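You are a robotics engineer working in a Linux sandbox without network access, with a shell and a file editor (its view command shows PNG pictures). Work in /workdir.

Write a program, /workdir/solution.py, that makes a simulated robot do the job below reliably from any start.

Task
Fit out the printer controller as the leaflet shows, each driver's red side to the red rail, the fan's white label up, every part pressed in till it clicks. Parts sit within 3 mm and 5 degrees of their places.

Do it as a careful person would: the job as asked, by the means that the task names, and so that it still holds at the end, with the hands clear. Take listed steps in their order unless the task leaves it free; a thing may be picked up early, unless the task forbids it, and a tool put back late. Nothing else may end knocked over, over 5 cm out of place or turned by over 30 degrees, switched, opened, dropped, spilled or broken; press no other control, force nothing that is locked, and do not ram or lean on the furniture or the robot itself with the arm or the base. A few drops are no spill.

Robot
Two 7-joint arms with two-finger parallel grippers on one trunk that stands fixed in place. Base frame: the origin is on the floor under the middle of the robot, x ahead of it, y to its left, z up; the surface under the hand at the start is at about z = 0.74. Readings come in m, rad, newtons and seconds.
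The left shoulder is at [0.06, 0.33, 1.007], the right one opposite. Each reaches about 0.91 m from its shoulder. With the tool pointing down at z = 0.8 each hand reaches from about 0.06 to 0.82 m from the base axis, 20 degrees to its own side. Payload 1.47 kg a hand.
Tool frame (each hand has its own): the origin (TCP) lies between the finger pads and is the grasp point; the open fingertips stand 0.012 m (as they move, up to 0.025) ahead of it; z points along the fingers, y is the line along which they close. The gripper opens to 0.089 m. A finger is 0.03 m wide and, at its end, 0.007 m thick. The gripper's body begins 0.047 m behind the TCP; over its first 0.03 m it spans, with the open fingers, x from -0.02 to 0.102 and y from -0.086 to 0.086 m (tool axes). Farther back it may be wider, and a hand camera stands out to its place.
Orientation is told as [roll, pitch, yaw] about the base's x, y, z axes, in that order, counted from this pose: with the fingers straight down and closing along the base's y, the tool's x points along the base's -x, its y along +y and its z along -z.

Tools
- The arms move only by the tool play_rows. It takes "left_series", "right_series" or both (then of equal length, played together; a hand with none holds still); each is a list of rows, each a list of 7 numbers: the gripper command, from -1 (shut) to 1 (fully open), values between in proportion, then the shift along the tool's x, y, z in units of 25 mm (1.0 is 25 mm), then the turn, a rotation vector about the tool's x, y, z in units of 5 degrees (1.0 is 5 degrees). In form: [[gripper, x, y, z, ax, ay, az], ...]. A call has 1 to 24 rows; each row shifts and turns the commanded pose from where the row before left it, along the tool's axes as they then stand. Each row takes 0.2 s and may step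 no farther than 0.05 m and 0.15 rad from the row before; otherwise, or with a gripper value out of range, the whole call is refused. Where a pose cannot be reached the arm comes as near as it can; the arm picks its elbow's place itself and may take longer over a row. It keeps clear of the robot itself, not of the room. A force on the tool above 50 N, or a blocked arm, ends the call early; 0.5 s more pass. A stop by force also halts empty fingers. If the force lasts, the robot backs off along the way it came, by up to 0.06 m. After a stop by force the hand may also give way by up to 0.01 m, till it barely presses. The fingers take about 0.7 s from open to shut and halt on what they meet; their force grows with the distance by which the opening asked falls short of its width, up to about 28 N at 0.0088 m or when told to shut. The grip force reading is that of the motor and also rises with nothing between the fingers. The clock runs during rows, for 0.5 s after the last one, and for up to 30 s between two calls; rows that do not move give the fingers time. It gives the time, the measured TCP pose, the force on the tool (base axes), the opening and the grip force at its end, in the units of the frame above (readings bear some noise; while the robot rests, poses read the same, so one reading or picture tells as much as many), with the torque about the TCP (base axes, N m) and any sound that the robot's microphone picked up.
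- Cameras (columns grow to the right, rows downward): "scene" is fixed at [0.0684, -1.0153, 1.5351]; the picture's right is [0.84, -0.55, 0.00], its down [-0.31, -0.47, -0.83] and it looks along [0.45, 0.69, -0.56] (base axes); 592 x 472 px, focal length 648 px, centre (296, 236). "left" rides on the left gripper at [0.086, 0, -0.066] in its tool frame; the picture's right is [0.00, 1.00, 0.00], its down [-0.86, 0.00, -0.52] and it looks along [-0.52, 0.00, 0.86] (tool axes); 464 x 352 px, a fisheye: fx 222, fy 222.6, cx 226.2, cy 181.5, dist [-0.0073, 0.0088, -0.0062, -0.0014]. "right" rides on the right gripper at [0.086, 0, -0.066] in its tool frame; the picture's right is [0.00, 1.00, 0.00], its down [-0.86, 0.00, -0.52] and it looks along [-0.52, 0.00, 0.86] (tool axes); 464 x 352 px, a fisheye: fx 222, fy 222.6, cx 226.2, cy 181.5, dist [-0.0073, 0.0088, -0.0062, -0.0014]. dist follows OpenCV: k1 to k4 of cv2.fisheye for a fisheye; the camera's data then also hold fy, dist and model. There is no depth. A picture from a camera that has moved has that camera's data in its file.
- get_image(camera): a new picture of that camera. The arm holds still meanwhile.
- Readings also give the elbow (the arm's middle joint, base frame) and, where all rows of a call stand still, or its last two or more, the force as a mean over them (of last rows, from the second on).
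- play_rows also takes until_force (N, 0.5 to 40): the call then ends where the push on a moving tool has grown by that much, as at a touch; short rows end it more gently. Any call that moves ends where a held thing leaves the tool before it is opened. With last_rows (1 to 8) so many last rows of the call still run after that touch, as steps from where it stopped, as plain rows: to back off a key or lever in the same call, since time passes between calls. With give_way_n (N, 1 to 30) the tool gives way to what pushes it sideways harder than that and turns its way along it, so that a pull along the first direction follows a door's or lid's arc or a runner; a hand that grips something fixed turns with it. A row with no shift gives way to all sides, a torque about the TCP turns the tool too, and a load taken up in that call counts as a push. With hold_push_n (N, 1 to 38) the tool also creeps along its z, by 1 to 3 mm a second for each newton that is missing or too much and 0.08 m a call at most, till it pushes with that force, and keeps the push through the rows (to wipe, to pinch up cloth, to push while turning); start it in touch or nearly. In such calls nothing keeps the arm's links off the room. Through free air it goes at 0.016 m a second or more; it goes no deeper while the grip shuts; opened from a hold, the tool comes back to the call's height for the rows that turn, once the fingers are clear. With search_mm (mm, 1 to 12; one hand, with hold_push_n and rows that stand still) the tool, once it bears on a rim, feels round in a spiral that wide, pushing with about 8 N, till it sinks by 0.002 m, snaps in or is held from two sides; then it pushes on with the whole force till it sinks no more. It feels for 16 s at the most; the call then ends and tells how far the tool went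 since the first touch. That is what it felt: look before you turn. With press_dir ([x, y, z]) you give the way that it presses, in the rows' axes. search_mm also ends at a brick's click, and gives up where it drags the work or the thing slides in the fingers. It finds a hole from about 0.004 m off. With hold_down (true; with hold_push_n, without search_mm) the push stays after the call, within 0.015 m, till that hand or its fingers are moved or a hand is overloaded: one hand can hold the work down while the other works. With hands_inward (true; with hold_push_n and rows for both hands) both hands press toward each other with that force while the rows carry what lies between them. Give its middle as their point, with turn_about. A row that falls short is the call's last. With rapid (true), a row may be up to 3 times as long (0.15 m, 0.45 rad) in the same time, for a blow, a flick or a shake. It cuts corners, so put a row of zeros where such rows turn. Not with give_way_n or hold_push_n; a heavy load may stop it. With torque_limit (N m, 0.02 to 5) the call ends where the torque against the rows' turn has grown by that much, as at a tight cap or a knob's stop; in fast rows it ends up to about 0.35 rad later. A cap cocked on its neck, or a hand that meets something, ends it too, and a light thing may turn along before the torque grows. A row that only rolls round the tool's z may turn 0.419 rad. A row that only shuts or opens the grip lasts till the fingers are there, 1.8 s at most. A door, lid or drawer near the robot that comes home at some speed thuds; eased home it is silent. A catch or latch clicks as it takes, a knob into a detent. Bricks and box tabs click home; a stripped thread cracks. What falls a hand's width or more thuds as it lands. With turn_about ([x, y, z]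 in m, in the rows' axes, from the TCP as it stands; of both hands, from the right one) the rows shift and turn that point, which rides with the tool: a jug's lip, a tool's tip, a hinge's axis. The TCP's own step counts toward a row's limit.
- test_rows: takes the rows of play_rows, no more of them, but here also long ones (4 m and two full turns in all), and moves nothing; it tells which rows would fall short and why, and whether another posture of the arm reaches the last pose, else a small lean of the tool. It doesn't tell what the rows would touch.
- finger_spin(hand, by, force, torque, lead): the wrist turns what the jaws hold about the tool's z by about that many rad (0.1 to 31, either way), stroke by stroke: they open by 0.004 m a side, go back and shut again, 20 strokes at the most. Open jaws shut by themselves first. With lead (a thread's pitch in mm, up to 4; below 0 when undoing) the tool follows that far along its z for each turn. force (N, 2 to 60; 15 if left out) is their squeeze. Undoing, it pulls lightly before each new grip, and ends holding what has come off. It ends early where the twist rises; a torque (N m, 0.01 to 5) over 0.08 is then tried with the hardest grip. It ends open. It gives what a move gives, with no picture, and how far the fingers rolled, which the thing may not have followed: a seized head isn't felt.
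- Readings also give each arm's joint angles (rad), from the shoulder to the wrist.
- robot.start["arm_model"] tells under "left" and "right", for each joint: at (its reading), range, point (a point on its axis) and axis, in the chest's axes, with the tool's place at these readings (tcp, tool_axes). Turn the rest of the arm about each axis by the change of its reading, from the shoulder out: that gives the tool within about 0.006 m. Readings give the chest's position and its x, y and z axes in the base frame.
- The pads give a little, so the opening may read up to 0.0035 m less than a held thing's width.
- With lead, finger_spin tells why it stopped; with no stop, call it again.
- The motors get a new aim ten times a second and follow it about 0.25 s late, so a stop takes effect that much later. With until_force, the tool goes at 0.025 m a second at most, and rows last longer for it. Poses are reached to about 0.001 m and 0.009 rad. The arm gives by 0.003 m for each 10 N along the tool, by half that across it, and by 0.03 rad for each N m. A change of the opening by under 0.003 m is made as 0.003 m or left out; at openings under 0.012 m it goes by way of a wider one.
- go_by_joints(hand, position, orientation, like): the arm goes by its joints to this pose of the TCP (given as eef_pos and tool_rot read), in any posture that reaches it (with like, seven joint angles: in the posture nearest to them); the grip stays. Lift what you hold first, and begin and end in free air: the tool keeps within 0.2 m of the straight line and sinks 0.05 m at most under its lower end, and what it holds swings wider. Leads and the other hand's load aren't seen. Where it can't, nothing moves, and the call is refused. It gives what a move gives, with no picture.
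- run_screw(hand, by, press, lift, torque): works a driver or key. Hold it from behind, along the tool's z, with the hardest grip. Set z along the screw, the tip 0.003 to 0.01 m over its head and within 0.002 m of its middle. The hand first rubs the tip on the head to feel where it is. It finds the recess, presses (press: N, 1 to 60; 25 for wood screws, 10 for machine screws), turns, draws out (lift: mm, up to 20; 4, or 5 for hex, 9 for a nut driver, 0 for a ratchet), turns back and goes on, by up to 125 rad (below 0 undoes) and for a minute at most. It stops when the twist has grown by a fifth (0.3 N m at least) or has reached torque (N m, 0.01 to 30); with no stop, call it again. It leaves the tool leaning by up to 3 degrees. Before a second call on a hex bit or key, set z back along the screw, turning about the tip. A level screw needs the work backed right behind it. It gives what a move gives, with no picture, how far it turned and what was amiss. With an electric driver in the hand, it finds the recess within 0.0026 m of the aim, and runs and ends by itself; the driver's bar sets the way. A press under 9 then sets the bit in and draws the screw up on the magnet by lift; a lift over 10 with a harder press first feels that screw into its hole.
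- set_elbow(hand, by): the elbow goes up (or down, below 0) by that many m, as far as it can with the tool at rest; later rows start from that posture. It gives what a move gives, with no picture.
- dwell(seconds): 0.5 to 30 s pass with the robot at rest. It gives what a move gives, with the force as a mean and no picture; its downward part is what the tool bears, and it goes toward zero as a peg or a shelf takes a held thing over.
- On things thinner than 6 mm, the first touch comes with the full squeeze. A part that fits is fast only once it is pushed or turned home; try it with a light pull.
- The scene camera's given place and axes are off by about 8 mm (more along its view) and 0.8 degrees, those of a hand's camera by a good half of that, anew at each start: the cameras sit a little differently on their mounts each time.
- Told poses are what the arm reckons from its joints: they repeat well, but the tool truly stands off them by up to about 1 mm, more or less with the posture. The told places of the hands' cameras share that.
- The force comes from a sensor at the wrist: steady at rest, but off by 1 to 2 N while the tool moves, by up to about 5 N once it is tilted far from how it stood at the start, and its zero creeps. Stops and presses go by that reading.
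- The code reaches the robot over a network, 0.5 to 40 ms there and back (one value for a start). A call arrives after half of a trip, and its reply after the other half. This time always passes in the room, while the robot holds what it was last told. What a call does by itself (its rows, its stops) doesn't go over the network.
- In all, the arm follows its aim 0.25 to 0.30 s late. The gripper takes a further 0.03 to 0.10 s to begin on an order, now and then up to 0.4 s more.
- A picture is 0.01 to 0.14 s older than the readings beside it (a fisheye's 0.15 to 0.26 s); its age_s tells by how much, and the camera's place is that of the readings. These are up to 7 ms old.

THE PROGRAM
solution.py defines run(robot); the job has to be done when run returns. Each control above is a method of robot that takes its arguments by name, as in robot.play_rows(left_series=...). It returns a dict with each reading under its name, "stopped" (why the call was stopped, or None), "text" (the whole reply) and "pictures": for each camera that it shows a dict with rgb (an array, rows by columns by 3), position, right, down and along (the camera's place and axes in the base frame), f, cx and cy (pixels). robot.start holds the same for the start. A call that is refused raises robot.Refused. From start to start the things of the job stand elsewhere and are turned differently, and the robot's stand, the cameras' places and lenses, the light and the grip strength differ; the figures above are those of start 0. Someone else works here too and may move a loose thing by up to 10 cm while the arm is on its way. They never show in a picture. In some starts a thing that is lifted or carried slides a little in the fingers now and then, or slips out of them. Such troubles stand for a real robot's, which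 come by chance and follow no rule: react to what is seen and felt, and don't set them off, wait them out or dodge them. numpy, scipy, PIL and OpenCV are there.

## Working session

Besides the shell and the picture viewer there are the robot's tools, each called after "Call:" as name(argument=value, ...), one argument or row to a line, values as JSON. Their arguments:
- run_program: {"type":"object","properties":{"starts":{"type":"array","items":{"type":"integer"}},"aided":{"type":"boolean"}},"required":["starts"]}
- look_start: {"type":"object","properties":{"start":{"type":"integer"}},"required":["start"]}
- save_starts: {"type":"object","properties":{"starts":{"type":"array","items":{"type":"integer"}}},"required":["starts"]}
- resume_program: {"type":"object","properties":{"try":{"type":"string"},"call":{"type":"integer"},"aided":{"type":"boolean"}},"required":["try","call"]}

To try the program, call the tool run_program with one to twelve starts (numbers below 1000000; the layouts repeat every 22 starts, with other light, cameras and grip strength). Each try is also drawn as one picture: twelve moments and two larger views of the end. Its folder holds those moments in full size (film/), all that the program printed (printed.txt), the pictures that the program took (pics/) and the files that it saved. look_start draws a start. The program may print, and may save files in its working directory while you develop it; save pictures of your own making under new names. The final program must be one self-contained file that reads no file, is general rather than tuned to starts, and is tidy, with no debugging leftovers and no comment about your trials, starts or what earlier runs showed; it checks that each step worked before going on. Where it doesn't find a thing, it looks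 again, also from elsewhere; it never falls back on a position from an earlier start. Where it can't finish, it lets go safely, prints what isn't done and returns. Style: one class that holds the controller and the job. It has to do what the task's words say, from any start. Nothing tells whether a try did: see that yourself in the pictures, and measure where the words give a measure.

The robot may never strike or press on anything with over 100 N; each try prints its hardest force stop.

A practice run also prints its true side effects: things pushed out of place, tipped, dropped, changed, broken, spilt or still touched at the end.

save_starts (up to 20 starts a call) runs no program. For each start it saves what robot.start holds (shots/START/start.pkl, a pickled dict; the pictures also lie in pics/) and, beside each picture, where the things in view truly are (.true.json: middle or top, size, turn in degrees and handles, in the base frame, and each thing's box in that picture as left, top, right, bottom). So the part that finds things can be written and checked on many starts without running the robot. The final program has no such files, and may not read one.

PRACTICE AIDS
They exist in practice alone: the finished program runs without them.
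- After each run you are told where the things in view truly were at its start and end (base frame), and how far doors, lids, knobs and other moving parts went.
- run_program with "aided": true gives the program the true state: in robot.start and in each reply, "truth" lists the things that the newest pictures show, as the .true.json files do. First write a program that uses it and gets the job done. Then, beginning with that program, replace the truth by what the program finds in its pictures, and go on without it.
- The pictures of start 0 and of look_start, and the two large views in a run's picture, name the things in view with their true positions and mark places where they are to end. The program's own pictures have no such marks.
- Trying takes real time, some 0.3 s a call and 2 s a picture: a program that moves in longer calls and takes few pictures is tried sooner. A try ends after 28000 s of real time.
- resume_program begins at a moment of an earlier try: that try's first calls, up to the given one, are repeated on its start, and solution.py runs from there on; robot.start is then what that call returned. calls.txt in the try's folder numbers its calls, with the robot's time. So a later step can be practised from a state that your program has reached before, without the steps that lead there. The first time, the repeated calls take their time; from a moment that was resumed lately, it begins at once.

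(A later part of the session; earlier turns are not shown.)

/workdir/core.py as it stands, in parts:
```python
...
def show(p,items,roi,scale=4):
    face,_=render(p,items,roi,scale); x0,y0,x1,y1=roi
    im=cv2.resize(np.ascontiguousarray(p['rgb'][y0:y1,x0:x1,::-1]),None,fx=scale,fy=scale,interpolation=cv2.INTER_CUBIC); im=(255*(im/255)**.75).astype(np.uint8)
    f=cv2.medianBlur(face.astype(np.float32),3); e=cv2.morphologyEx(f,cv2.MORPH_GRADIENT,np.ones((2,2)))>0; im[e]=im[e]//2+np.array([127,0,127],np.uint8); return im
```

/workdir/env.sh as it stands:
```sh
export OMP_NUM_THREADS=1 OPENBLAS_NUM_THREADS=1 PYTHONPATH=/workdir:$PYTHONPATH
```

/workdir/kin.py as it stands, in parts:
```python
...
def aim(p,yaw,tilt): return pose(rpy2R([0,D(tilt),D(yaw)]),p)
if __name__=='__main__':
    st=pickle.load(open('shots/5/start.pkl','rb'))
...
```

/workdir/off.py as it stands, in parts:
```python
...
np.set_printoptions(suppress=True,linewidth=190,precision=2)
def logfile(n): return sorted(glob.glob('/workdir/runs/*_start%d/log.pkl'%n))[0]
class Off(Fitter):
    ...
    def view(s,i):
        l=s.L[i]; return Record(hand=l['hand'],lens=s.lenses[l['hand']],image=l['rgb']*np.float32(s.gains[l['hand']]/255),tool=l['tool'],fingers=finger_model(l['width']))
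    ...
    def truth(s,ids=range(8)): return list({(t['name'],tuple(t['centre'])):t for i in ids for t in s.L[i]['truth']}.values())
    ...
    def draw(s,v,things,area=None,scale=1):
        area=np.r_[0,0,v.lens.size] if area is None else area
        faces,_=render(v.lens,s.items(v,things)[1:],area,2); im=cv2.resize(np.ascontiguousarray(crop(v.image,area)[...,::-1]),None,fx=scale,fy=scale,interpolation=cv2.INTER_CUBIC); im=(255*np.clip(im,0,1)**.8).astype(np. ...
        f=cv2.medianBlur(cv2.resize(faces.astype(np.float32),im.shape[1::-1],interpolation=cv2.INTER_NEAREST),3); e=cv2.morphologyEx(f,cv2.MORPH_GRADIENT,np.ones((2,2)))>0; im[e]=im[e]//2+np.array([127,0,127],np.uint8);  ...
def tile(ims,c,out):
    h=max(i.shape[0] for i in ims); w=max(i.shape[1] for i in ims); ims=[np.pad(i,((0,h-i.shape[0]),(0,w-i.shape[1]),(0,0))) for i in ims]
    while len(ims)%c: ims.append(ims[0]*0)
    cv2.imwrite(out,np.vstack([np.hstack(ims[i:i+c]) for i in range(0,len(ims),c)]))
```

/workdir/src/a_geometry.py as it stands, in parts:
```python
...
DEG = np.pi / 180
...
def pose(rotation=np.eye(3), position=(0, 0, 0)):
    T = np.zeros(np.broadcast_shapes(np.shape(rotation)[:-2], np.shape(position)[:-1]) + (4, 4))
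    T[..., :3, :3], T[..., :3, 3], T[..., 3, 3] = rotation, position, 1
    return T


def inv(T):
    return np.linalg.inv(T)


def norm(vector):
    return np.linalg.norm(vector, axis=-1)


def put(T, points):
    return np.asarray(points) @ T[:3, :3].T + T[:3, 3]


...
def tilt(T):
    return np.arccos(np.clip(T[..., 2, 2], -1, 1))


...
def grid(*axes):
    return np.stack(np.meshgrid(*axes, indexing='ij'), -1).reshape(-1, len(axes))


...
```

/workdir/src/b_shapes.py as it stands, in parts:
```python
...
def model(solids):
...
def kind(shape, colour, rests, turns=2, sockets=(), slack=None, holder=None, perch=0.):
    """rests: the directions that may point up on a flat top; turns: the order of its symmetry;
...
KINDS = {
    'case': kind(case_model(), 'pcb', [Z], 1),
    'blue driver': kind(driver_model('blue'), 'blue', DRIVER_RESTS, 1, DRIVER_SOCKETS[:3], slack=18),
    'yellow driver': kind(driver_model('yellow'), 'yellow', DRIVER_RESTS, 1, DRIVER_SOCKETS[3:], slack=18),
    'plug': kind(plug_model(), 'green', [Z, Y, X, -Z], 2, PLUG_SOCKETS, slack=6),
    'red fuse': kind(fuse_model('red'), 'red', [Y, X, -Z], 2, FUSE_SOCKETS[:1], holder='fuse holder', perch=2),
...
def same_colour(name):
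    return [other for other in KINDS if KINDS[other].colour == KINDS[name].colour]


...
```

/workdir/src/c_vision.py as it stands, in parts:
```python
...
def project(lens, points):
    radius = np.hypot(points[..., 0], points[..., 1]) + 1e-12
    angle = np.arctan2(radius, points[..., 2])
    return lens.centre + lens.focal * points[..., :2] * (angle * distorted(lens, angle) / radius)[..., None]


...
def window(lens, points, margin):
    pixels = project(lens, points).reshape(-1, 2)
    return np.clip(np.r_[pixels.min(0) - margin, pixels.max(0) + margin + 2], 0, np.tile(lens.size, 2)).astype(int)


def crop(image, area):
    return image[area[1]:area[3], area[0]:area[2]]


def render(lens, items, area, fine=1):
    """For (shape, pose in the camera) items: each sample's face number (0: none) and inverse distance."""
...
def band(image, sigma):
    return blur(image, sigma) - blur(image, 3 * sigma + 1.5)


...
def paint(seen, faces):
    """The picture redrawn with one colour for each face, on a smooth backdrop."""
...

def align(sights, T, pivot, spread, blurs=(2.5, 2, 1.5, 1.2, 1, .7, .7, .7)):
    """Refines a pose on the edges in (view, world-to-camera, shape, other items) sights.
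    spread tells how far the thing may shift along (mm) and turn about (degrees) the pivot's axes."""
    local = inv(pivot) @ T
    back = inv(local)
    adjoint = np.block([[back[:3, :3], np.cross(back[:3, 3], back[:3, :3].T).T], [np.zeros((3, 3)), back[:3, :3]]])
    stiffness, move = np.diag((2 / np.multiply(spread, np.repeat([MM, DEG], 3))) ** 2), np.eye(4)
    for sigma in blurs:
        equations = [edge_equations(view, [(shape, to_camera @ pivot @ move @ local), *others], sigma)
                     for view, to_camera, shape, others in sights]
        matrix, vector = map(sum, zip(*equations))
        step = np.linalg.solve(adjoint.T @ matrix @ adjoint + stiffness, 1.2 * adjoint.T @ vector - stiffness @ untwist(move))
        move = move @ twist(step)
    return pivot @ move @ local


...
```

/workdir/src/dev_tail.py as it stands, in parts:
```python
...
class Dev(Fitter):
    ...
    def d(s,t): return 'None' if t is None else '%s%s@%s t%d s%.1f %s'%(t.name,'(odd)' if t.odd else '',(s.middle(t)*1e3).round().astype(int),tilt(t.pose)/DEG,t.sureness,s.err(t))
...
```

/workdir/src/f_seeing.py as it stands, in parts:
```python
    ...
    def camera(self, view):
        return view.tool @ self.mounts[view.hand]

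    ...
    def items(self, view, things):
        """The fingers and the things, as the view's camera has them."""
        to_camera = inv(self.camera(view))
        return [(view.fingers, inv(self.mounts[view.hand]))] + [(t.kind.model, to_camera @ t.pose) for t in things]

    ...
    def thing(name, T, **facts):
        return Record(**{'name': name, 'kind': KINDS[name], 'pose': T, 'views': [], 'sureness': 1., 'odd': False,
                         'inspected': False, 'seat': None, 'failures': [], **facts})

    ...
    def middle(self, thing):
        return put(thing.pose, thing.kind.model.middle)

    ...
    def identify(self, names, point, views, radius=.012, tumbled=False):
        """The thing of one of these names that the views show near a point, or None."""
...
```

```bash
cd /workdir; awk -F'[[/]' '$2>=641 && $2<=1170' runs/014_start136/printed.txt | grep -v "  track case" | cut -c1-150
```

```text
[641/90]   confirm plug@[572  16 774] t0 s2.2 TRUE[ 0.1 -0.2 -0.5] t0 s0.5
[641/90] FITTED plug (-6, -27)
[651/92] inspect red fuse -> red fuse@[500  73 742] t90 s1.8 TRUE[ 0.3  0.1 -0.5] t90 | o600:t91 o600:t94 o595:t88 593:t90 o587:t94 482:t89 439:t90
[651/92]  plan red fuse left w19 [-159    0    0]>[60  0] t89 gap2.5 [406. 249.] c6.1
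[656/93]   track red fuse@[500  73 743] t90 s1.8 TRUE[ 0.4 -0.3 -0.4] t90 moved [ 0.1 -0.4  0.1] [-0.  -0.   0.2] s2.2 a302
[656/93]  plan red fuse left w19 [-159    0    0]>[60  0] t89 gap2.6 [406. 249.] c5.6
[660/93]   lower [ 0.4 -0.4  0.3] [-0.4  0.  -0.1] F [ 0.  -0.2 -0.2]  w28.1
[661/93]   gripped 19.2 want 18.8
[668/93]   lower [ 0.2 -0.3  0.4] [ 0.2 -0.3  0.1] F [ 0.1  0.  -0.1] stop w19.2
[672/94]   set down red fuse@[399 242 742] t89 s0.6 TRUE[ 1.3 -0.2 -0.6] t90 UNSURE [-1.7  0.8 -0. ] 200:t89 75:t90
[679/96] inspect red fuse -> red fuse@[399 241 742] t89 s1.3 TRUE[ 1.5 -0.5 -0.7] t90 | 429:t89 o421:t81 o420:t81 419:t89 o416:t80 353:t90 o348:t94 31
[679/96]  plan red fuse right w19 [-119   60    0]>[  0 -30] t0 gap0.5 holder c4.4
[686/97]   track red fuse@[398 242 742] t89 s1.3 TRUE[-0.3 -0.2 -0.7] t90 moved [-1.7  0.3 -0.1] [-0.   0.  -0.6] s1.7 a329
[686/97]  plan red fuse right w19 [-120   60    0]>[  0 -30] t0 gap0.4 holder c3.8
[690/97]   lower [0.9 0.3 0.3] [ 0.  -0.2 -0.3] F [0.8 0.1 0. ] stop w28.1
[691/97]   gripped 19.2 want 18.8
[694/97]    HEARD thud
[694/97]    STOP go_by_joints stopped (right hand): the held thing left the tool; the commanded pose is now the measured one
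[694/97]    TRAVEL FAILED right [531.1 140.  807.8] [  0 -30   0] at [531.3 139.4 889. ] [  0 -30   0]
[694/97] DROPPED red fuse
[743/107] inspect red fuse -> red fuse@[610 195 754] t89 s1.9 TRUE[ 0.4  0.1 -0.5] t90 | 602:t89 o581:t81 o571:t91 o544:t72 419:t89 o388:t87 376:t89 3
[743/107]  plan red fuse left w19 [-123    0    0]>[150   0] t89 gap1.5 [406. 249.] c6.6
[747/108]   track red fuse@[610 194 755] t89 s1.9 TRUE[ 0.1 -0.6 -0.4] t90 moved [-0.3 -0.6  0.1] [-0.  -0.   0.4] s2.3 a309
[747/108]   track lid@[705 261 773] t1 s2.1 TRUE[-0.3 -0.2 -1.3] t0 moved [-1.8  1.1 -0.3] [0.1 0.2 0.1] s2.4 a8429
[747/108]  plan red fuse left w19 [-122    0    0]>[150   0] t89 gap1.6 [406. 249.] c6.2
[751/108]   lower [-0.2  0.1  0.4] [ 0.  0. -0.] F [ 0.2 -0.2 -0.4]  w28.9
[752/108]   gripped 0.0 want 18.8
[762/110] inspect red fuse -> red fuse@[599 201 754] t89 s1.5 TRUE[ 6.  -4.7 -0.6] t90 | o453:t76 o448:t88 446:t89 444:t90 o427:t96 o405:t80 391:t89 3
[762/110]  plan red fuse left w19 [145  50   0]>[  0 -40] t0 gap0.4 holder c5.4
[767/111]   track red fuse@[599 202 754] t89 s1.5 TRUE[ 5.6 -3.9 -0.6] t90 moved [-0.3  0.8  0. ] [ 0.  -0.  -0.5] s1.5 a329
[767/111]   track fuse holder@[555 190 756] t0 s1.0  moved [0. 0. 0.] [0. 0. 0.] s0.0 a1
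[767/111]   track lid@[705 261 772] t0 s2.1 TRUE[-0.3  0.2 -1.5] t0 moved [-0.   0.4 -0.2] [-0.1 -0.7 -0.2] s1.6 a14387
[767/111]  plan red fuse left w19 [144  45   0]>[  0 -45] t0 gap0.7 holder c5.4
[771/111]   lower [ 0.2 -0.1 -0.8] [ 0.  -0.1  0.1] F [ 0.  -0.3 -0.1] stop w28.1
[772/111]   gripped 19.2 want 18.8
[777/112]   slide [ 0.  0.  3. -0.  0.  0.] TRUE[ 2.  -0.4 -9. ] t180
[777/112]   track fuse holder@[554 139 756] t0 s1.0  moved [-1.2 -1.   0. ] [-0.  0.  0.] s2.0 a228
[780/112]   lower [-0.  -1.  -0.2] [-0.3  0.2  0.1] F [ 0.   0.1 -0.4]  w19.2
[784/113]   set down None UNSURE  o453:t76 o448:t88 446:t89 444:t90 o427:t96 o405:t80 391:t89 324:t89
[792/115] inspect red fuse -> red fuse@[554 139 763] t0 s1.5 TRUE[-0.  -0.4 -6.6] t180 | o254:t17 240:t0 o219:t44 o203:t78 o187:t7
[792/115]  plan red fuse left w5 [-90   0   0]>[90  0] t0 gap6.9 SEAT c1.3
[797/116]   track red fuse@[554 138 763] t0 s1.5 TRUE[ 0.4 -0.8 -6.5] t180 moved [ 0.4 -0.3  0. ] [ 0.   0.  -0.5] s1.1 a108
[797/116]   TRACK LOST fuse holder@[554 139 756] t0 s1.0  s-0.5 a227
[797/116]  plan red fuse left w5 [-91   0   0]>[90  0] t0 gap6.9 SEAT c0.8
[801/116]   lower [-0.1  0.3 -0. ] [ 0.5  0.1 -0. ] F [ 0.   0.  -0.6]  w17.0
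[802/116]   gripped 5.6 want 4.8
[807/117]   slide [-0.  -0.  -0.3 -0.   0.1 -0. ] TRUE[ 0.5 -1.2 -6.7] t180
[810/117]   lower [ 0.4 -0.3  1.9] [-0.1 -0.   0. ] F [-1.   0.7  4.2]  w5.2
[811/117]   press 10 [ 0.8 -0.6  1.9] [-0.1 -0.2  0. ] F [-2.   1.  10.4] 
[812/117]   press 18 [ 0.7 -0.6  1.8] [-0.4 -0.7  0.1] F [-0.9  1.1 17.7] 
[813/117]   press 27 [ 0.5 -0.4  1.6] [-0.9 -1.2  0.2] F [-1.   0.2 25.2] 
[814/117]   press 33 [ 0.4 -0.7  0.9] [-1.1 -1.4  0.2] F [-1.2  1.1 31.5] 
[815/117]   press 38 [ 0.4 -0.8  0.3] [-1.3 -1.7  0.1] F [-1.7  0.9 37.5] 
[820/118]   slide [ 0.  -0.  -1.8 -0.  -0.  -0. ] TRUE[ 0.7 -1.7 -6.5] t178
[823/118]   lower [-0.4  0.4  0.2] [0.1 0.1 0.2] F [-0.1 -0.2 -0.2] stop w5.2
[824/118]   press 10 [-0.6  0.6  0.2] [-0.3 -0.3  0.2] F [ 0.5 -0.2  8.3] 
[825/118]   press 18 [-0.5  0.7  0.1] [-0.4 -0.3  0.2] F [-1.   0.7 17.3] 
[826/118]   press 27 [-0.7  0.7  0. ] [-0.7 -0.8  0.3] F [-1.6  1.9 25.8] 
[827/118]   press 33 [-1.1  0.7  0. ] [-0.8 -1.3  0.3] F [ 0.2  0.8 32.3] 
[828/118]   press 38 [-1.2  0.7 -0.2] [-0.9 -1.5  0.3] F [ 1.6 -0.3 35. ] 
[831/118]    STOP go_by_joints stopped (left hand): the held thing left the tool; the commanded pose is now the measured one
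[831/118]    TRAVEL FAILED left [401.8 241.1 803.4] [-60   2  -1] at [524.  102.8 854.6] [177   1   0]
[836/118]   lower [ 0.6 -0.  -7.8] [-0.1  0.1 -0.2] F [ 0.2 -0.2 -0.5]  w0.0
[840/119]   set down None UNSURE  
[848/121] inspect red fuse -> None | 
[889/131] inspect red fuse -> red fuse@[482 127 743] t90 s2.1 TRUE[-0.8  0.4 -0.4] t90 | o722:t88 o716:t92 o715:t94 o713:t85 672:t90 620:t90 543:t89 5
[889/131]  plan red fuse left w19 [29 50  0]>[  0 -40] t0 gap0.5 holder c5.5
[896/132]   track red fuse@[483 127 743] t90 s2.1 TRUE[ 0.1 -0.1 -0.3] t90 moved [ 0.9 -0.5  0.2] [ 0.   0.  -0.4] s2.1 a329
[896/132]  plan red fuse left w19 [29 50  0]>[  0 -40] t0 gap0.7 holder c4.8
[900/132]   lower [-0.5 -0.  -1. ] [-0.4  0.3  0.1] F [0.9 0.1 1.9]  w28.1
[901/132]   gripped 19.2 want 18.8
[907/133]   slide [-0.1 -0.  -0.4  0.   0.2 -0. ] TRUE[-0.4 -0.3  0.1] t1
[907/133]   track fuse holder@[555 139 756] t0 s1.0  moved [0.7 0.  0. ] [-0.   0.   1.1] s1.5 a241
[910/133]   lower [ 0.2 -0.3  2.7] [-0.1 -0.1 -0.1] F [-0.3  0.2 -0.6] stop w19.2
[914/134]   set down None UNSURE  o722:t88 o716:t92 o715:t94 o713:t85 672:t90 620:t90 543:t89 534:t89
[922/136] inspect red fuse -> red fuse@[554 140 763] t0 s2.8 TRUE[0.3 0.1 0.5] t0 | o440:t2 430:t0 o368:t35 o365:t39 o289:t27 274:t90 265:t89
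[922/136]  plan red fuse left w5 [-91   0   0]>[90  0] t0 gap6.9 SEAT c1.3
[927/137]   track red fuse@[554 140 763] t0 s2.8 TRUE[0.4 0.3 0.4] t0 moved [ 0.1  0.2 -0. ] [ 0.  -0.   0.4] s2.6 a109
[927/137]   TRACK LOST fuse holder@[555 139 756] t0 s1.0  s-0.4 a228
[927/137]   track fuse holder@[555 190 756] t0 s1.0  moved [-0.5 -0.4  0. ] [-0.   0.   0.2] s0.6 a232
[927/137]  plan red fuse left w5 [-90   0   0]>[90  0] t0 gap6.9 SEAT c0.8
[931/137]   lower [-0.  -0.1 -0.5] [-0.1 -0.1  0.2] F [-0.1  0.  -0.8]  w17.0
[932/137]   gripped 5.6 want 4.8
[936/137]    STOP play_rows stopped in row 4 (left hand): the held thing left the tool; the commanded pose is now the measured one
[936/137]    TRAVEL FAILED left [570.7 -14.7 825. ] [90  0  0] at [569.9 -14.8 825.2] [90  0  0]
[936/137] DROPPED red fuse
[980/147] inspect red fuse -> red fuse(odd)@[586 -31 770] t107 s2.0 TRUE[0.2 0.8 1.3] t115 | o592:t107 o591:t100 o584:t107 o535:t77 484:t89 346:t90 32
[980/147]  plan red fuse NONE
[986/149] inspect red fuse -> red fuse(odd)@[586 -32 770] t107 s2.1 TRUE[0.3 0.5 0.8] t115 | o635:t107 o615:t106 531:t90 o471:t51 o466:t42 395:t89 362
[986/149]  plan red fuse right w19 [172  23  -1]>[-120    5] t89 gap2.0 [406. 249.] c6.2
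[991/150]   track red fuse(odd)@[586 -31 770] t114 s2.1 TRUE[-0.2  1.   1. ] t115 moved [-0.5  0.5  0.3] [-0.9 -6.7 -0.1] s1.8 a295
[991/150]  plan red fuse right w19 [172  30  -1]>[-120    5] t89 gap2.6 [406. 249.] c5.8
[995/150]   lower [-0.4  0.4 -0.2] [ 0.1 -0.1  0.1] F [ 0.4 -0.1 -0.3]  w28.5
[996/150]   gripped 19.2 want 18.8
[1003/150]   lower [0.2 0.2 2. ] [-0.3  0.2  0. ] F [0.6 0.2 0.3] stop w19.2
[1007/151]   set down red fuse@[400 241 742] t90 s2.0 TRUE[-1.7 -0.5 -0.6] t90 ok [-0.7 -0.5 -0. ] 649:t90 588:t89 561:t90 541:t89
[1007/151]  plan red fuse right w19 [-120   60    0]>[  1 -30] t0 gap0.5 holder c4.2
[1012/152]   track red fuse@[401 241 742] t89 s2.1 TRUE[-1.2  0.2 -0.5] t90 moved [0.5 0.7 0.1] [-0.   0.   0.5] s1.5 a340
[1012/152]  plan red fuse right w19 [-119   60    0]>[  1 -30] t0 gap0.6 holder c3.7
[1016/152]   lower [-0.2 -0.1  0.1] [ 0.  -0.2 -0.1] F [0.5 0.3 0. ] stop w28.5
[1017/152]   gripped 19.2 want 18.8
[1021/152]    HEARD thud
[1021/152]    STOP play_rows stopped in row 4 (right hand): the held thing left the tool; the commanded pose is now the measured one
[1021/152]    TRAVEL FAILED right [530.8 138.6 808.7] [  1 -30   0] at [531.1 138.5 811. ] [  1 -30   0]
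[1021/152] DROPPED red fuse
[1068/162] inspect red fuse -> red fuse@[576 125 755] t89 s2.0 TRUE[-0.9  1.4 -0.3] t90 | o654:t91 o643:t93 o636:t79 o627:t76 617:t89 551:t90 501:t90 
[1068/162]  plan red fuse left w19 [-179    0    0]>[-150    0] t89 gap1.7 [ 406. -247.] c6.8
[1075/163]   track red fuse@[577 123 755] t89 s2.0 TRUE[-0.1 -0.5 -0.3] t90 moved [ 0.8 -2.   0. ] [ 0.  -0.  -0.7] s2.1 a295
[1075/163]   track fuse holder@[555 139 756] t0 s1.0  moved [ 0.  -0.2 -0. ] [-0.  0. -0.] s2.1 a175
[1075/163]  plan red fuse left w19 [-179    0    0]>[-150    0] t89 gap1.7 [ 406. -247.] c6.1
[1079/163]   lower [-0.2  0.1 -0.3] [-0.  -0.  -0.3] F [-0.3  0.  -0.4]  w28.9
[1080/163]    STOP play_rows stopped in row 3 (left hand): the held thing left the tool; the commanded pose is now the measured one
[1080/163]   gripped 0.0 want 18.8
[1090/165] inspect red fuse -> red fuse@[581 111 754] t89 s1.5 TRUE[ 1.2  5.9 -0.6] t90 | 503:t89 435:t89
[1090/165]  plan red fuse left w19 [84  0  0]>[60  0] t89 gap2.4 [406. 249.] c6.8
[1095/166]   track red fuse@[581 111 754] t89 s1.5 TRUE[ 1.3  5.8 -0.6] t90 moved [ 0.1 -0.1 -0. ] [-0.  -0.   0.1] s0.7 a234
[1095/166]   track fuse holder@[555 139 756] t0 s1.0  moved [-0.1 -0.1  0. ] [ 0.   0.  -1.1] s0.8 a71
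[1095/166]  plan red fuse left w19 [84  0  0]>[60  0] t89 gap2.4 [406. 249.] c5.8
[1099/166]   lower [ 0.5  0.5 -0.2] [ 0.   0.  -0.1] F [-0.3  0.  -0.6]  w28.1
[1100/166]   gripped 19.2 want 18.8
[1107/166]   lower [ 0.  -0.  -0.2] [-0.1 -0.1 -0. ] F [-0.2 -0.5 -0.7] stop w19.2
[1111/167]   set down None UNSURE  -47:t90
[1119/169] inspect red fuse -> red fuse@[398 236 742] t90 s1.3 TRUE[ 1.5 -0.3 -0.5] t90 | o418:t97 404:t90 o399:t87 377:t90 o329:t116 o316:t75 293:t89
[1119/169]  plan red fuse left w19 [59 60  0]>[-180  -30] t0 gap0.6 holder c4.6
[1124/170]   track red fuse@[397 236 743] t90 s1.3 TRUE[ 0.4  0.3 -0.5] t90 moved [-1.1  0.6  0.1] [-0.  0.  1.] s2.3 a334
[1124/170]  plan red fuse left w19 [60 60  0]>[-180  -30] t0 gap0.6 holder c4.1
[1128/170]   lower [-0.3 -0.3 -1. ] [ 0.3 -0.4  0.3] F [-0.5  0.2  0. ] stop w28.5
[1129/170]   gripped 19.2 want 18.8
[1134/171]   slide [-0.  -0.  -0.   0.   0.4 -0. ] TRUE[ 0.3 -0.9  0.5] t0
[1134/171]   track fuse holder@[555 139 756] t0 s1.0  moved [ 0.4  0.5 -0.1] [0.  0.  0.3] s1.8 a260
[1137/171]   lower [-0.1 -0.   0.2] [ 0.  -0.3  0.2] F [-0.1 -0.3 -0.4]  w19.2
[1141/172]   set down red fuse@[556 139 763] t0 s1.9 TRUE[ 1.6 -0.6  0.4] t0 ok [0.6 0.1 0. ] 582:t0
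[1141/172]  plan red fuse left w5 [-91   0   0]>[90  1] t0 gap6.9 SEAT c1.3
[1146/173]   track red fuse@[555 139 763] t0 s1.3 TRUE[ 0.8 -0.7  0.4] t0 moved [-0.8 -0.2 -0. ] [-0.  -0.   1.6] s2.5 a115
[1146/173]   TRACK LOST fuse holder@[555 139 756] t0 s1.0  s-0.5 a227
[1146/173]   track fuse holder@[554 189 756] t0 s1.0  moved [-0.2 -0.4  0. ] [-0.  -0.   0.1] s0.5 a238
[1146/173]  plan red fuse left w5 [-89   0   0]>[90  1] t0 gap6.9 SEAT c0.8
[1150/173]   lower [-0.1  0.3  0.4] [ 0.  -0.  -0.3] F [-0.3 -0.1 -0.4]  w17.0
[1151/173]   gripped 5.2 want 4.8
[1156/174]   slide [-0.   0.  -0.2  0.   0.2 -0. ] TRUE[ 0.1 -0.7 -0.4] t1
[1159/174]   lower [ 0.3 -0.7  6.8] [-0.   0.1 -0.2] F [ 0.5 -0.4 -0.4] stop w5.2
[1160/174]   press 10 [ 0.1 -1.   6.1] [ 0.  -0.1 -0.2] F [-1.3  0.2  8.8] 
[1161/174]   press 18 [ 0.4 -0.1  5.5] [-0.2 -0.6 -0.2] F [-1.1  0.6 16.2] 
[1162/174]   press 27 [-0.1 -0.4  0.5] [-0.1 -0.7 -0.2] F [-5.   3.2 27.3] CLICK
[1166/175]   confirm red fuse@[571 -15 772] t0 s1.3 TRUE[ 0.6 -0.3 -1.4] t0 s2.7
[1166/175] FITTED red fuse (24, -29)
```

```bash
cd /workdir; . ./env.sh; cat > show.py <<'E'
from off import *
# show.py logfile out idx... : crops round the thing nearest the picture centre with the recorded poses drawn
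f=Off(sys.argv[1]+'/log.pkl'); f.mounts,f.gains,f.board,f.ground,f.table=f.D['state']
ims=[]
for a in sys.argv[2:]:
    i,name=a.split(':'); i=int(i); v=f.view(i)
    c=[k for k in f.L[i]['truth'] if 'size' in k and name in k['name']]; cam=inv(f.camera(v))
    k=min(c,key=lambda k:norm(project(v.lens,put(cam,k['centre']))-[226,170])); p=project(v.lens,put(cam,k['centre'])).astype(int)
    r=int(os.environ.get('R',40)); p=np.clip(p,r,v.lens.size-r); area=np.r_[p-r,p+r]
    im=f.draw(v,[],area,320//(2*r)); cv2.putText(im,a,(2,12),0,.45,(255,255,255)); ims.append(im)
tile(ims,4,'tmp/show.png')
E
python show.py runs/014_start136 105:fuse 106:fuse 107:fuse 108:fuse 109:fuse 110:fuse 111:fuse 112:fuse 113:fuse 114:fuse 115:fuse 116:fuse 93:fuse 133:fuse 163:fuse 166:fuse
```

```text
(no output)
```

View /workdir/tmp/show.png

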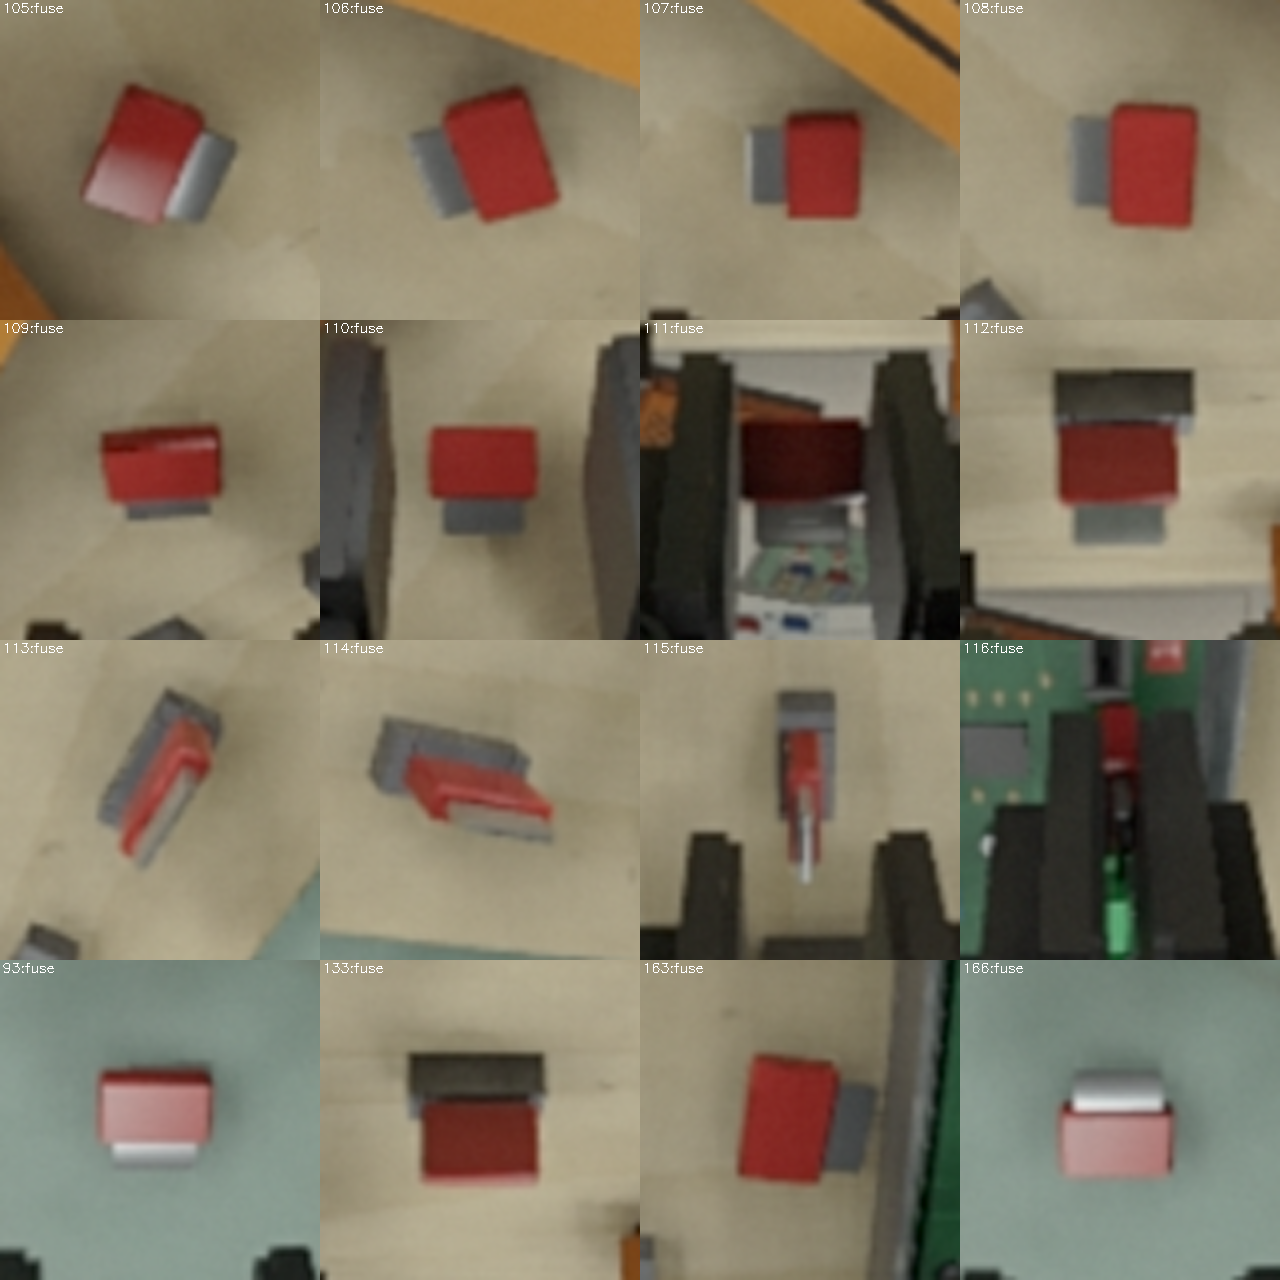

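```bash
cd /workdir; . ./env.sh; cat tc.py; python - <<'E'
import pickle
D=pickle.load(open('runs/014_start136/log.pkl','rb'))
for k in D['log'][108]['truth']: print({a:b for a,b in k.items()})
D=pickle.load(open('runs/013_start111/log.pkl','rb'))
print([l['tag'] for l in D['log']])
E
df -h . | tail -1; free -g | head -2
```

```text
# close-view identification test + colour statistics
from off import *
NM={'driver module':['blue driver','yellow driver'],'terminal plug':['plug'],'flat fuse':['red fuse','blue fuse'],'wifi module':['wifi module'],'lid fan':['fan']}
out=[]
for n in map(int,sys.argv[1:]):
    f=Off(n); f.mounts,f.gains,f.board,th,f.ground,f.table=pickle.load(open('tmp/sv%d.pkl'%n,'rb')); tr=f.truth()
    known=[f.thing(a,b) for a,b in th]; known=[t for t in known if 'holder' in t.name or min(norm(k['centre']-f.middle(t)) for k in tr)<.012]
    tags=[]
    for l in f.L[8:]:
        if l['tag'] not in tags: tags.append(l['tag'])
    res=[]; ims=[]
    for tag in tags:
        if tag[0] not in NM: continue
        ids=[i for i,l in enumerate(f.L) if l['tag']==tag]; V=[f.view(i) for i in ids]
        k=min([k for k in f.L[ids[-1]]['truth'] if k['name']==tag[0]],key=lambda k:norm(np.subtract(k['centre'],tag[1])))
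        if norm(np.subtract(k['centre'],tag[1]))>.003: continue
        p=np.array(tag[1])+np.r_[np.random.uniform(-.004,.004,2),0]
        f.things=[t for t in known if 'holder' in t.name or norm(f.middle(t)-tag[1])>.012]
        g=[f.thing(tag[0],h.pose) for h in f.things if h.name=='wifi holder' and tag[0]=='wifi module']
        t0=time.time(); t=f.identify(NM[tag[0]],p,V,.012,g); dt=time.time()-t0
        e=(f.middle(t)-k['centre'])*1e3; sc=sorted([x.score for x in f.finalists if not f.alike(x,t,.2)])[::-1]
        res.append('%s%s %.1f t%d/%d s%.1f m%.2f'%('\n   !! ' if norm(e)>2 or abs(tilt(t.pose)/DEG-k['tilt'])>4 else '',t.name,norm(e),tilt(t.pose)/DEG,k['tilt'],t.sureness,sc[0]/t.score if sc else 0))
        for v in V:
            c=project(v.lens,put(inv(f.camera(v)),f.middle(t))).astype(int); ims.append(f.draw(v,[t],np.clip(np.r_[c-32,c+32],0,np.tile(v.lens.size,2)),3))
            it=f.items(v,[t]); faces,_=render(v.lens,it,np.r_[0,0,v.lens.size]); mats=np.r_[-1,-np.ones(len(it[0][0].materials)),t.kind.model.materials][faces]
            for m in np.unique(mats[mats>=0]):
                kk=(narrowed(np.uint8(mats==m),1)>0)
                if kk.sum()>4 and norm(e)<2: c=v.image[kk]; out.append((n,t.name,list(PALETTE)[int(m)],c[np.random.randint(len(c),size=30)]))
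    print(n,'%.1fs'%dt,', '.join(res),flush=True); tile(ims,8,'tmp/c%d.png'%n)
pickle.dump(out,open('tmp/pal%s.pkl'%sys.argv[1],'wb'))
{'name': 'controller case', 'centre': [0.599, 0.01, 0.762], 'size': [0.168, 0.108, 0.02], 'yaw': -90.0, 'tilt': 0, 'foot_top_z': [0.752, 0.772]}
{'name': 'driver module', 'centre': [0.624, 0.01, 0.775], 'size': [0.017, 0.021, 0.023], 'yaw': -90.0, 'tilt': 0, 'foot_top_z': [0.764, 0.787]}
{'name': 'driver module', 'centre': [0.624, 0.062, 0.776], 'size': [0.017, 0.021, 0.023], 'yaw': -90.0, 'tilt': 0, 'foot_top_z': [0.764, 0.787]}
{'name': 'driver module', 'centre': [0.624, 0.036, 0.775], 'size': [0.017, 0.021, 0.023], 'yaw': -90.0, 'tilt': 0, 'foot_top_z': [0.764, 0.787]}
{'name': 'driver module', 'centre': [0.624, -0.042, 0.775], 'size': [0.017, 0.021, 0.023], 'yaw': -90.0, 'tilt': 0, 'foot_top_z': [0.764, 0.787]}
{'name': 'driver module', 'centre': [0.624, -0.017, 0.776], 'size': [0.017, 0.021, 0.023], 'yaw': -90.0, 'tilt': 2, 'foot_top_z': [0.764, 0.788]}
{'name': 'terminal plug', 'centre': [0.572, 0.069, 0.775], 'size': [0.018, 0.013, 0.023], 'yaw': 90.0, 'tilt': 1, 'foot_top_z': [0.763, 0.786]}
{'name': 'terminal plug', 'centre': [0.572, 0.043, 0.774], 'size': [0.018, 0.013, 0.023], 'yaw': -90.0, 'tilt': 0, 'foot_top_z': [0.763, 0.786]}
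{'name': 'terminal plug', 'centre': [0.572, 0.016, 0.775], 'size': [0.018, 0.013, 0.023], 'yaw': 90.0, 'tilt': 0, 'foot_top_z': [0.763, 0.786]}
{'name': 'flat fuse', 'centre': [0.593, 0.206, 0.755], 'size': [0.019, 0.005, 0.02], 'yaw': 55.0, 'tilt': 90, 'foot_top_z': [0.752, 0.757]}
{'name': 'flat fuse', 'centre': [0.505, 0.281, 0.743], 'size': [0.019, 0.005, 0.02], 'yaw': -170.0, 'tilt': 90, 'foot_top_z': [0.74, 0.745]}
{'name': 'wifi module', 'centre': [0.554, 0.245, 0.767], 'size': [0.025, 0.005, 0.028], 'yaw': -90.0, 'tilt': 0, 'foot_top_z': [0.754, 0.781]}
{'name': 'controller lid', 'centre': [0.705, 0.261, 0.774], 'size': [0.168, 0.108, 0.044], 'yaw': -161.0, 'tilt': 0, 'foot_top_z': [0.752, 0.796]}
{'name': 'lid fan', 'centre': [0.722, 0.073, 0.762], 'size': [0.04, 0.04, 0.02], 'yaw': 75.0, 'tilt': 0, 'foot_top_z': [0.752, 0.772]}
{'name': 'controller kit board', 'centre': [0.659, 0.01, 0.75], 'size': [0.66, 0.28, 0.021], 'yaw': -90.0, 'tilt': 0, 'foot_top_z': [0.74, 0.761]}
{'name': 'leaflet', 'centre': [0.924, 0.01, 0.873], 'size': [0.42, 0.193, 0.265], 'yaw': -90.0, 'tilt': 0, 'foot_top_z': [0.74, 1.005]}
['survey', 'survey', 'survey', 'survey', 'survey', 'survey', 'survey', 'survey', ('flat fuse', [0.613, 0.33, 0.755]), ('flat fuse', [0.613, 0.33, 0.755]), ('controller lid', [0.71, 0.294, 0.774]), ('controller lid', [0.71, 0.294, 0.774]), ('wifi module', [0.611, 0.254, 0.767]), ('wifi module', [0.611, 0.254, 0.767]), ('flat fuse', [0.59, 0.157, 0.755]), ('flat fuse', [0.59, 0.157, 0.755]), ('driver module', [0.53, 0.05, 0.748]), ('driver module', [0.53, 0.05, 0.748]), ('controller case', [0.653, 0.018, 0.762]), ('controller case', [0.653, 0.018, 0.762]), ('driver module', [0.517, -0.058, 0.748]), ('driver module', [0.517, -0.058, 0.748]), ('lid fan', [0.81, -0.088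, 0.762]), ('lid fan', [0.81, -0.088, 0.762]), ('driver module', [0.822, -0.199, 0.76]), ('driver module', [0.822, -0.199, 0.76]), ('terminal plug', [0.699, -0.215, 0.758]), ('terminal plug', [0.699, -0.215, 0.758]), ('driver module', [0.812, -0.24, 0.76]), ('driver module', [0.812, -0.24, 0.76]), ('terminal plug', [0.782, -0.279, 0.758]), ('terminal plug', [0.782, -0.279, 0.758]), ('driver module', [0.713, -0.284, 0.76]), ('driver module', [0.713, -0.284, 0.76]), ('terminal plug', [0.718, -0.329, 0.749]), ('terminal plug', [0.718, -0.329, 0.749])]
/dev/vda        252G  2.5G   79G   4% /
               total        used        free      shared  buff/cache   available
Mem:               3           0           3           0           0           3
```

```bash
cd /workdir; . ./env.sh; ls runs/014_start136/pics | head -12 | tr '\n' ' '; head -12 runs/014_start136/calls.txt; python - <<'E'
import re
s=open('src/c_vision.py').read()
s=s.replace('''def align(sights''','''def misfit(view, items, area):
    """How much of the detail in an area of the picture the items leave unexplained."""
    seen = crop(view.image, area)
    drawn = paint(seen, render(view.lens, items, area, 2)[0])
    return np.log1p((norm(band(seen, .8) - band(drawn, .95)) / .015) ** 2).sum()


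def align(sights''')
open('src/c_vision.py','w').write(s)
E
cat > ti.py <<'E'
# identification test: finalists with colour and edge scores against the truth
from off import *
NM={'driver module':['blue driver','yellow driver'],'terminal plug':['plug'],'flat fuse':['red fuse','blue fuse'],'wifi module':['wifi module'],'lid fan':['fan']}
RN={n:k for k,v in NM.items() for n in v}
def cases(a):
    if a.isdigit():
        n=int(a); f=Off(n); f.mounts,f.gains,f.board,th,f.ground,f.table=pickle.load(open('tmp/sv%d.pkl'%n,'rb')); tr=f.truth()
        known=[f.thing(a,b) for a,b in th]; known=[t for t in known if 'holder' in t.name or min(norm(k['centre']-f.middle(t)) for k in tr)<.012]
        for i in range(8,len(f.L)-1):
            tag=f.L[i]['tag']
            if tag!=f.L[i+1]['tag'] or tag[0] not in NM: continue
            k=min([k for k in f.L[i+1]['truth'] if k['name']==tag[0]],key=lambda k:norm(np.subtract(k['centre'],tag[1])))
            if norm(np.subtract(k['centre'],tag[1]))>.003: continue
            f.things=[t for t in known if 'holder' in t.name or norm(f.middle(t)-tag[1])>.012]
            yield f,NM[tag[0]],[i,i+1],k,True
    else:
        f=Off(a+'/log.pkl'); f.mounts,f.gains,f.board,f.ground,f.table=f.D['state']
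        for w,n,i,th in f.D['ev']:
            if w not in('inspect','set down'): continue
            me=[t for t in th if t[6]] if w=='set down' else th[-1:]
            if not me or me[0][0] not in RN: continue
            p=put(me[0][1],KINDS[me[0][0]].model.middle)
            c=[k for k in f.L[i-1]['truth'] if k['name']==RN[me[0][0]] and norm(k['centre']-p)<.015]
            if not c: continue
            f.things=[f.thing(t[0],t[1]) for t in th if t is not me[0]]
            yield f,same_colour(me[0][0]),[i-2,i-1] if w=='inspect' else [i-1],min(c,key=lambda k:norm(k['centre']-p)),w=='inspect'
def wrong(f,t,k):
    x=t.pose[:3,0]; d=(np.arctan2(x[1],x[0])/DEG-k['yaw'])%(360/t.kind.turns); d=min(d,360/t.kind.turns-d)
    return norm(f.middle(t)-k['centre'])*1e3,abs(tilt(t.pose)/DEG-k['tilt']),d*(abs(x[2])<.7)
if __name__=='__main__':
  for a in sys.argv[1:]:
    out=[]; np.random.seed(0); t0=time.time()
    for f,names,ids,k,tum in cases(a):
        fin=[]; f.note=lambda w,x: fin.extend(x); V=[f.view(i) for i in ids]
        p=np.array(k['centre'])+np.r_[np.random.uniform(-.004,.004,2),0]; best=f.identify(names,p,V,.012 if tum else .008,tum)
        for t in fin:
            t.gain=0
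            for v in V:
                area=window(v.lens,put(inv(f.camera(v)),p+grid(*[(-1,1)]*3)*(.012+norm(t.kind.model.size)/3)),2)
                t.gain+=misfit(v,f.items(v,f.things),area)-misfit(v,f.items(v,f.things+[t]),area)
        out.append((a,ids,k['name'],[(t.score,t.gain,t.odd,*wrong(f,t,k),t.sureness,t is best) for t in fin]))
    pickle.dump(out,open('tmp/ti_%s.pkl'%a.split('t')[-1],'wb')); print(a,len(out),'%.0fs'%(time.time()-t0),flush=True)
E
cat two.sh; time ./two.sh ti.py runs/014_start136 runs/014_start137 110 111 112 113 114 115 116 117 118 119 120 121
```

```text
000_left.json 000_left.png 000_right.json 000_right.png 000_scene.json 000_scene.png 008_left.json 008_left.png 013_left.json 013_left.png 018_left.json 018_left.png 1 4.0 s go_by_joints
2 5.2 s play_rows
3 9.3 s go_by_joints
4 10.5 s play_rows
5 11.8 s play_rows
6 11.9 s get_image
7 13.7 s go_by_joints
8 14.9 s play_rows
9 16.3 s play_rows
10 16.3 s get_image
11 18.3 s go_by_joints
12 20.3 s play_rows
#!/bin/bash
# two.sh script.py args... : splits args over two processes
. ./env.sh; s=$1; shift; n=$(( ($#+1)/2 )); python $s "${@:1:$n}" > tmp/a.txt 2>&1 & python $s "${@:$((n+1))}" > tmp/b.txt 2>&1; wait; cat tmp/a.txt tmp/b.txt
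runs/014_start136 49 82s
runs/014_start137 31 57s
110 12 54s
111 12 49s
112 12 46s
113 12 45s
114 12 47s
115 11 38s
116 12 63s
117 11 47s
118 12 51s
119 11 42s
120 12 41s
121 12 45s
real	6m20.551s
user	11m42.837s
sys	0m0.820s
```

```bash
cd /workdir; . ./env.sh; cat > ti2.py <<'E'
import pickle,glob,numpy as np
R=[r for p in sorted(glob.glob('tmp/ti_*.pkl')) for r in pickle.load(open(p,'rb')) if r[3]]
def bad(t): return t[3]>2.6 or t[4]>6 or t[5]>8
print(len(R),'no good finalist:',[(r[0][-3:],r[1],r[2]) for r in R if all(bad(t) for t in r[3])])
for lam in (0,.3,.5,.7,1):
  for odd in (.93,.85):
    nb=[]; m=[]; no=0
    for r in R:
        F=r[3]
        if all(bad(t) for t in F): continue
        a=max(t[0] for t in F); b=max(t[1] for t in F)
        s=np.array([((1-lam)*t[0]/abs(a)+lam*t[1]/abs(b))*(odd if t[2] else 1) for t in F]); t=F[s.argmax()]; no+=t[2]
        if bad(t): nb.append((r[0][-3:],r[1][0],r[2][:4],*np.round(t[3:6]).astype(int).tolist()))
        w=[x for x,t in zip(s,F) if t[3]>4 or t[4]>20 or t[5]>20]
        if w: m.append(max(w)/max(x for x,t in zip(s,F) if not bad(t)))
    print(lam,odd,'odd',no,'margin',np.round(np.percentile(m,[50,90,97,100]),2),nb)
E
python ti2.py
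```

```text
214 no good finalist: [('136', [33], 'driver module'), ('136', [113, 114], 'flat fuse')]
0 0.93 odd 11 margin [0.74 0.86 0.93 1.69] [('120', 16, 'driv', 3, 2, 0), ('136', 147, 'flat', 0, 9, 0), ('136', 184, 'flat', 4, 0, 104), ('137', 64, 'term', 2, 180, 3), ('137', 100, 'flat', 2, 0, 88)]
0 0.85 odd 4 margin [0.73 0.85 0.96 1.69] [('114', 22, 'term', 4, 0, 4), ('136', 147, 'flat', 0, 9, 0), ('136', 184, 'flat', 4, 0, 104), ('137', 64, 'term', 2, 180, 3), ('137', 100, 'flat', 2, 0, 88)]
0.3 0.93 odd 62 margin [0.32 0.72 0.82 0.95] [('120', 16, 'driv', 3, 2, 0), ('120', 18, 'flat', 1, 9, 1), ('120', 32, 'term', 3, 1, 1), ('136', 94, 'flat', 2, 8, 1), ('136', 147, 'flat', 0, 9, 0), ('136', 167, 'flat', 2, 7, 0)]
0.3 0.85 odd 36 margin [0.31 0.72 0.83 0.95] [('120', 16, 'driv', 3, 2, 0), ('120', 18, 'flat', 1, 9, 1), ('120', 32, 'term', 3, 1, 1), ('136', 147, 'flat', 0, 9, 0), ('136', 167, 'flat', 2, 7, 0)]
0.5 0.93 odd 79 margin [6.0000e-02 6.4000e-01 8.3000e-01 1.2879e+02] [('119', 12, 'flat', 6, 0, 1), ('120', 16, 'driv', 3, 2, 0), ('120', 18, 'flat', 1, 9, 1), ('120', 32, 'term', 3, 1, 1), ('136', 94, 'flat', 2, 9, 0), ('136', 167, 'flat', 2, 7, 0)]
0.5 0.85 odd 53 margin [6.0000e-02 6.5000e-01 8.5000e-01 1.4091e+02] [('119', 12, 'flat', 6, 0, 1), ('120', 16, 'driv', 3, 2, 0), ('120', 18, 'flat', 1, 9, 1), ('120', 32, 'term', 3, 1, 1), ('136', 167, 'flat', 2, 7, 0)]
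0.7 0.93 odd 95 margin [-1.7000e-01  6.4000e-01  1.1800e+00  2.7686e+02] [('119', 12, 'flat', 6, 0, 1), ('120', 16, 'driv', 3, 0, 0), ('120', 18, 'flat', 1, 9, 1), ('120', 32, 'term', 3, 1, 1), ('136', 94, 'flat', 2, 9, 0), ('136', 167, 'flat', 2, 7, 0)]
0.7 0.85 odd 64 margin [-1.7000e-01  6.4000e-01  1.1300e+00  3.0291e+02] [('119', 12, 'flat', 6, 0, 1), ('120', 16, 'driv', 3, 0, 0), ('120', 18, 'flat', 1, 9, 1), ('120', 32, 'term', 3, 1, 1), ('136', 94, 'flat', 2, 9, 0), ('136', 167, 'flat', 2, 7, 0)]
1 0.93 odd 112 margin [ -0.57   0.52   1.36 158.52] [('119', 12, 'flat', 6, 0, 1), ('120', 16, 'driv', 3, 0, 0), ('120', 18, 'flat', 1, 9, 1), ('120', 32, 'term', 3, 1, 1), ('136', 13, 'driv', 2, 0, 180), ('136', 94, 'flat', 2, 9, 0), ('136', 167, 'flat', 2, 7, 0)]
1 0.85 odd 78 margin [ -0.58   0.54   1.38 173.44] [('119', 12, 'flat', 6, 0, 1), ('120', 16, 'driv', 3, 0, 0), ('120', 18, 'flat', 1, 9, 1), ('120', 32, 'term', 3, 1, 1), ('136', 13, 'driv', 2, 0, 180), ('136', 94, 'flat', 2, 9, 0), ('136', 167, 'flat', 2, 7, 0)]/workdir/ti2.py:15: RuntimeWarning: divide by zero encountered in scalar divide
  if w: m.append(max(w)/max(x for x,t in zip(s,F) if not bad(t)))
```

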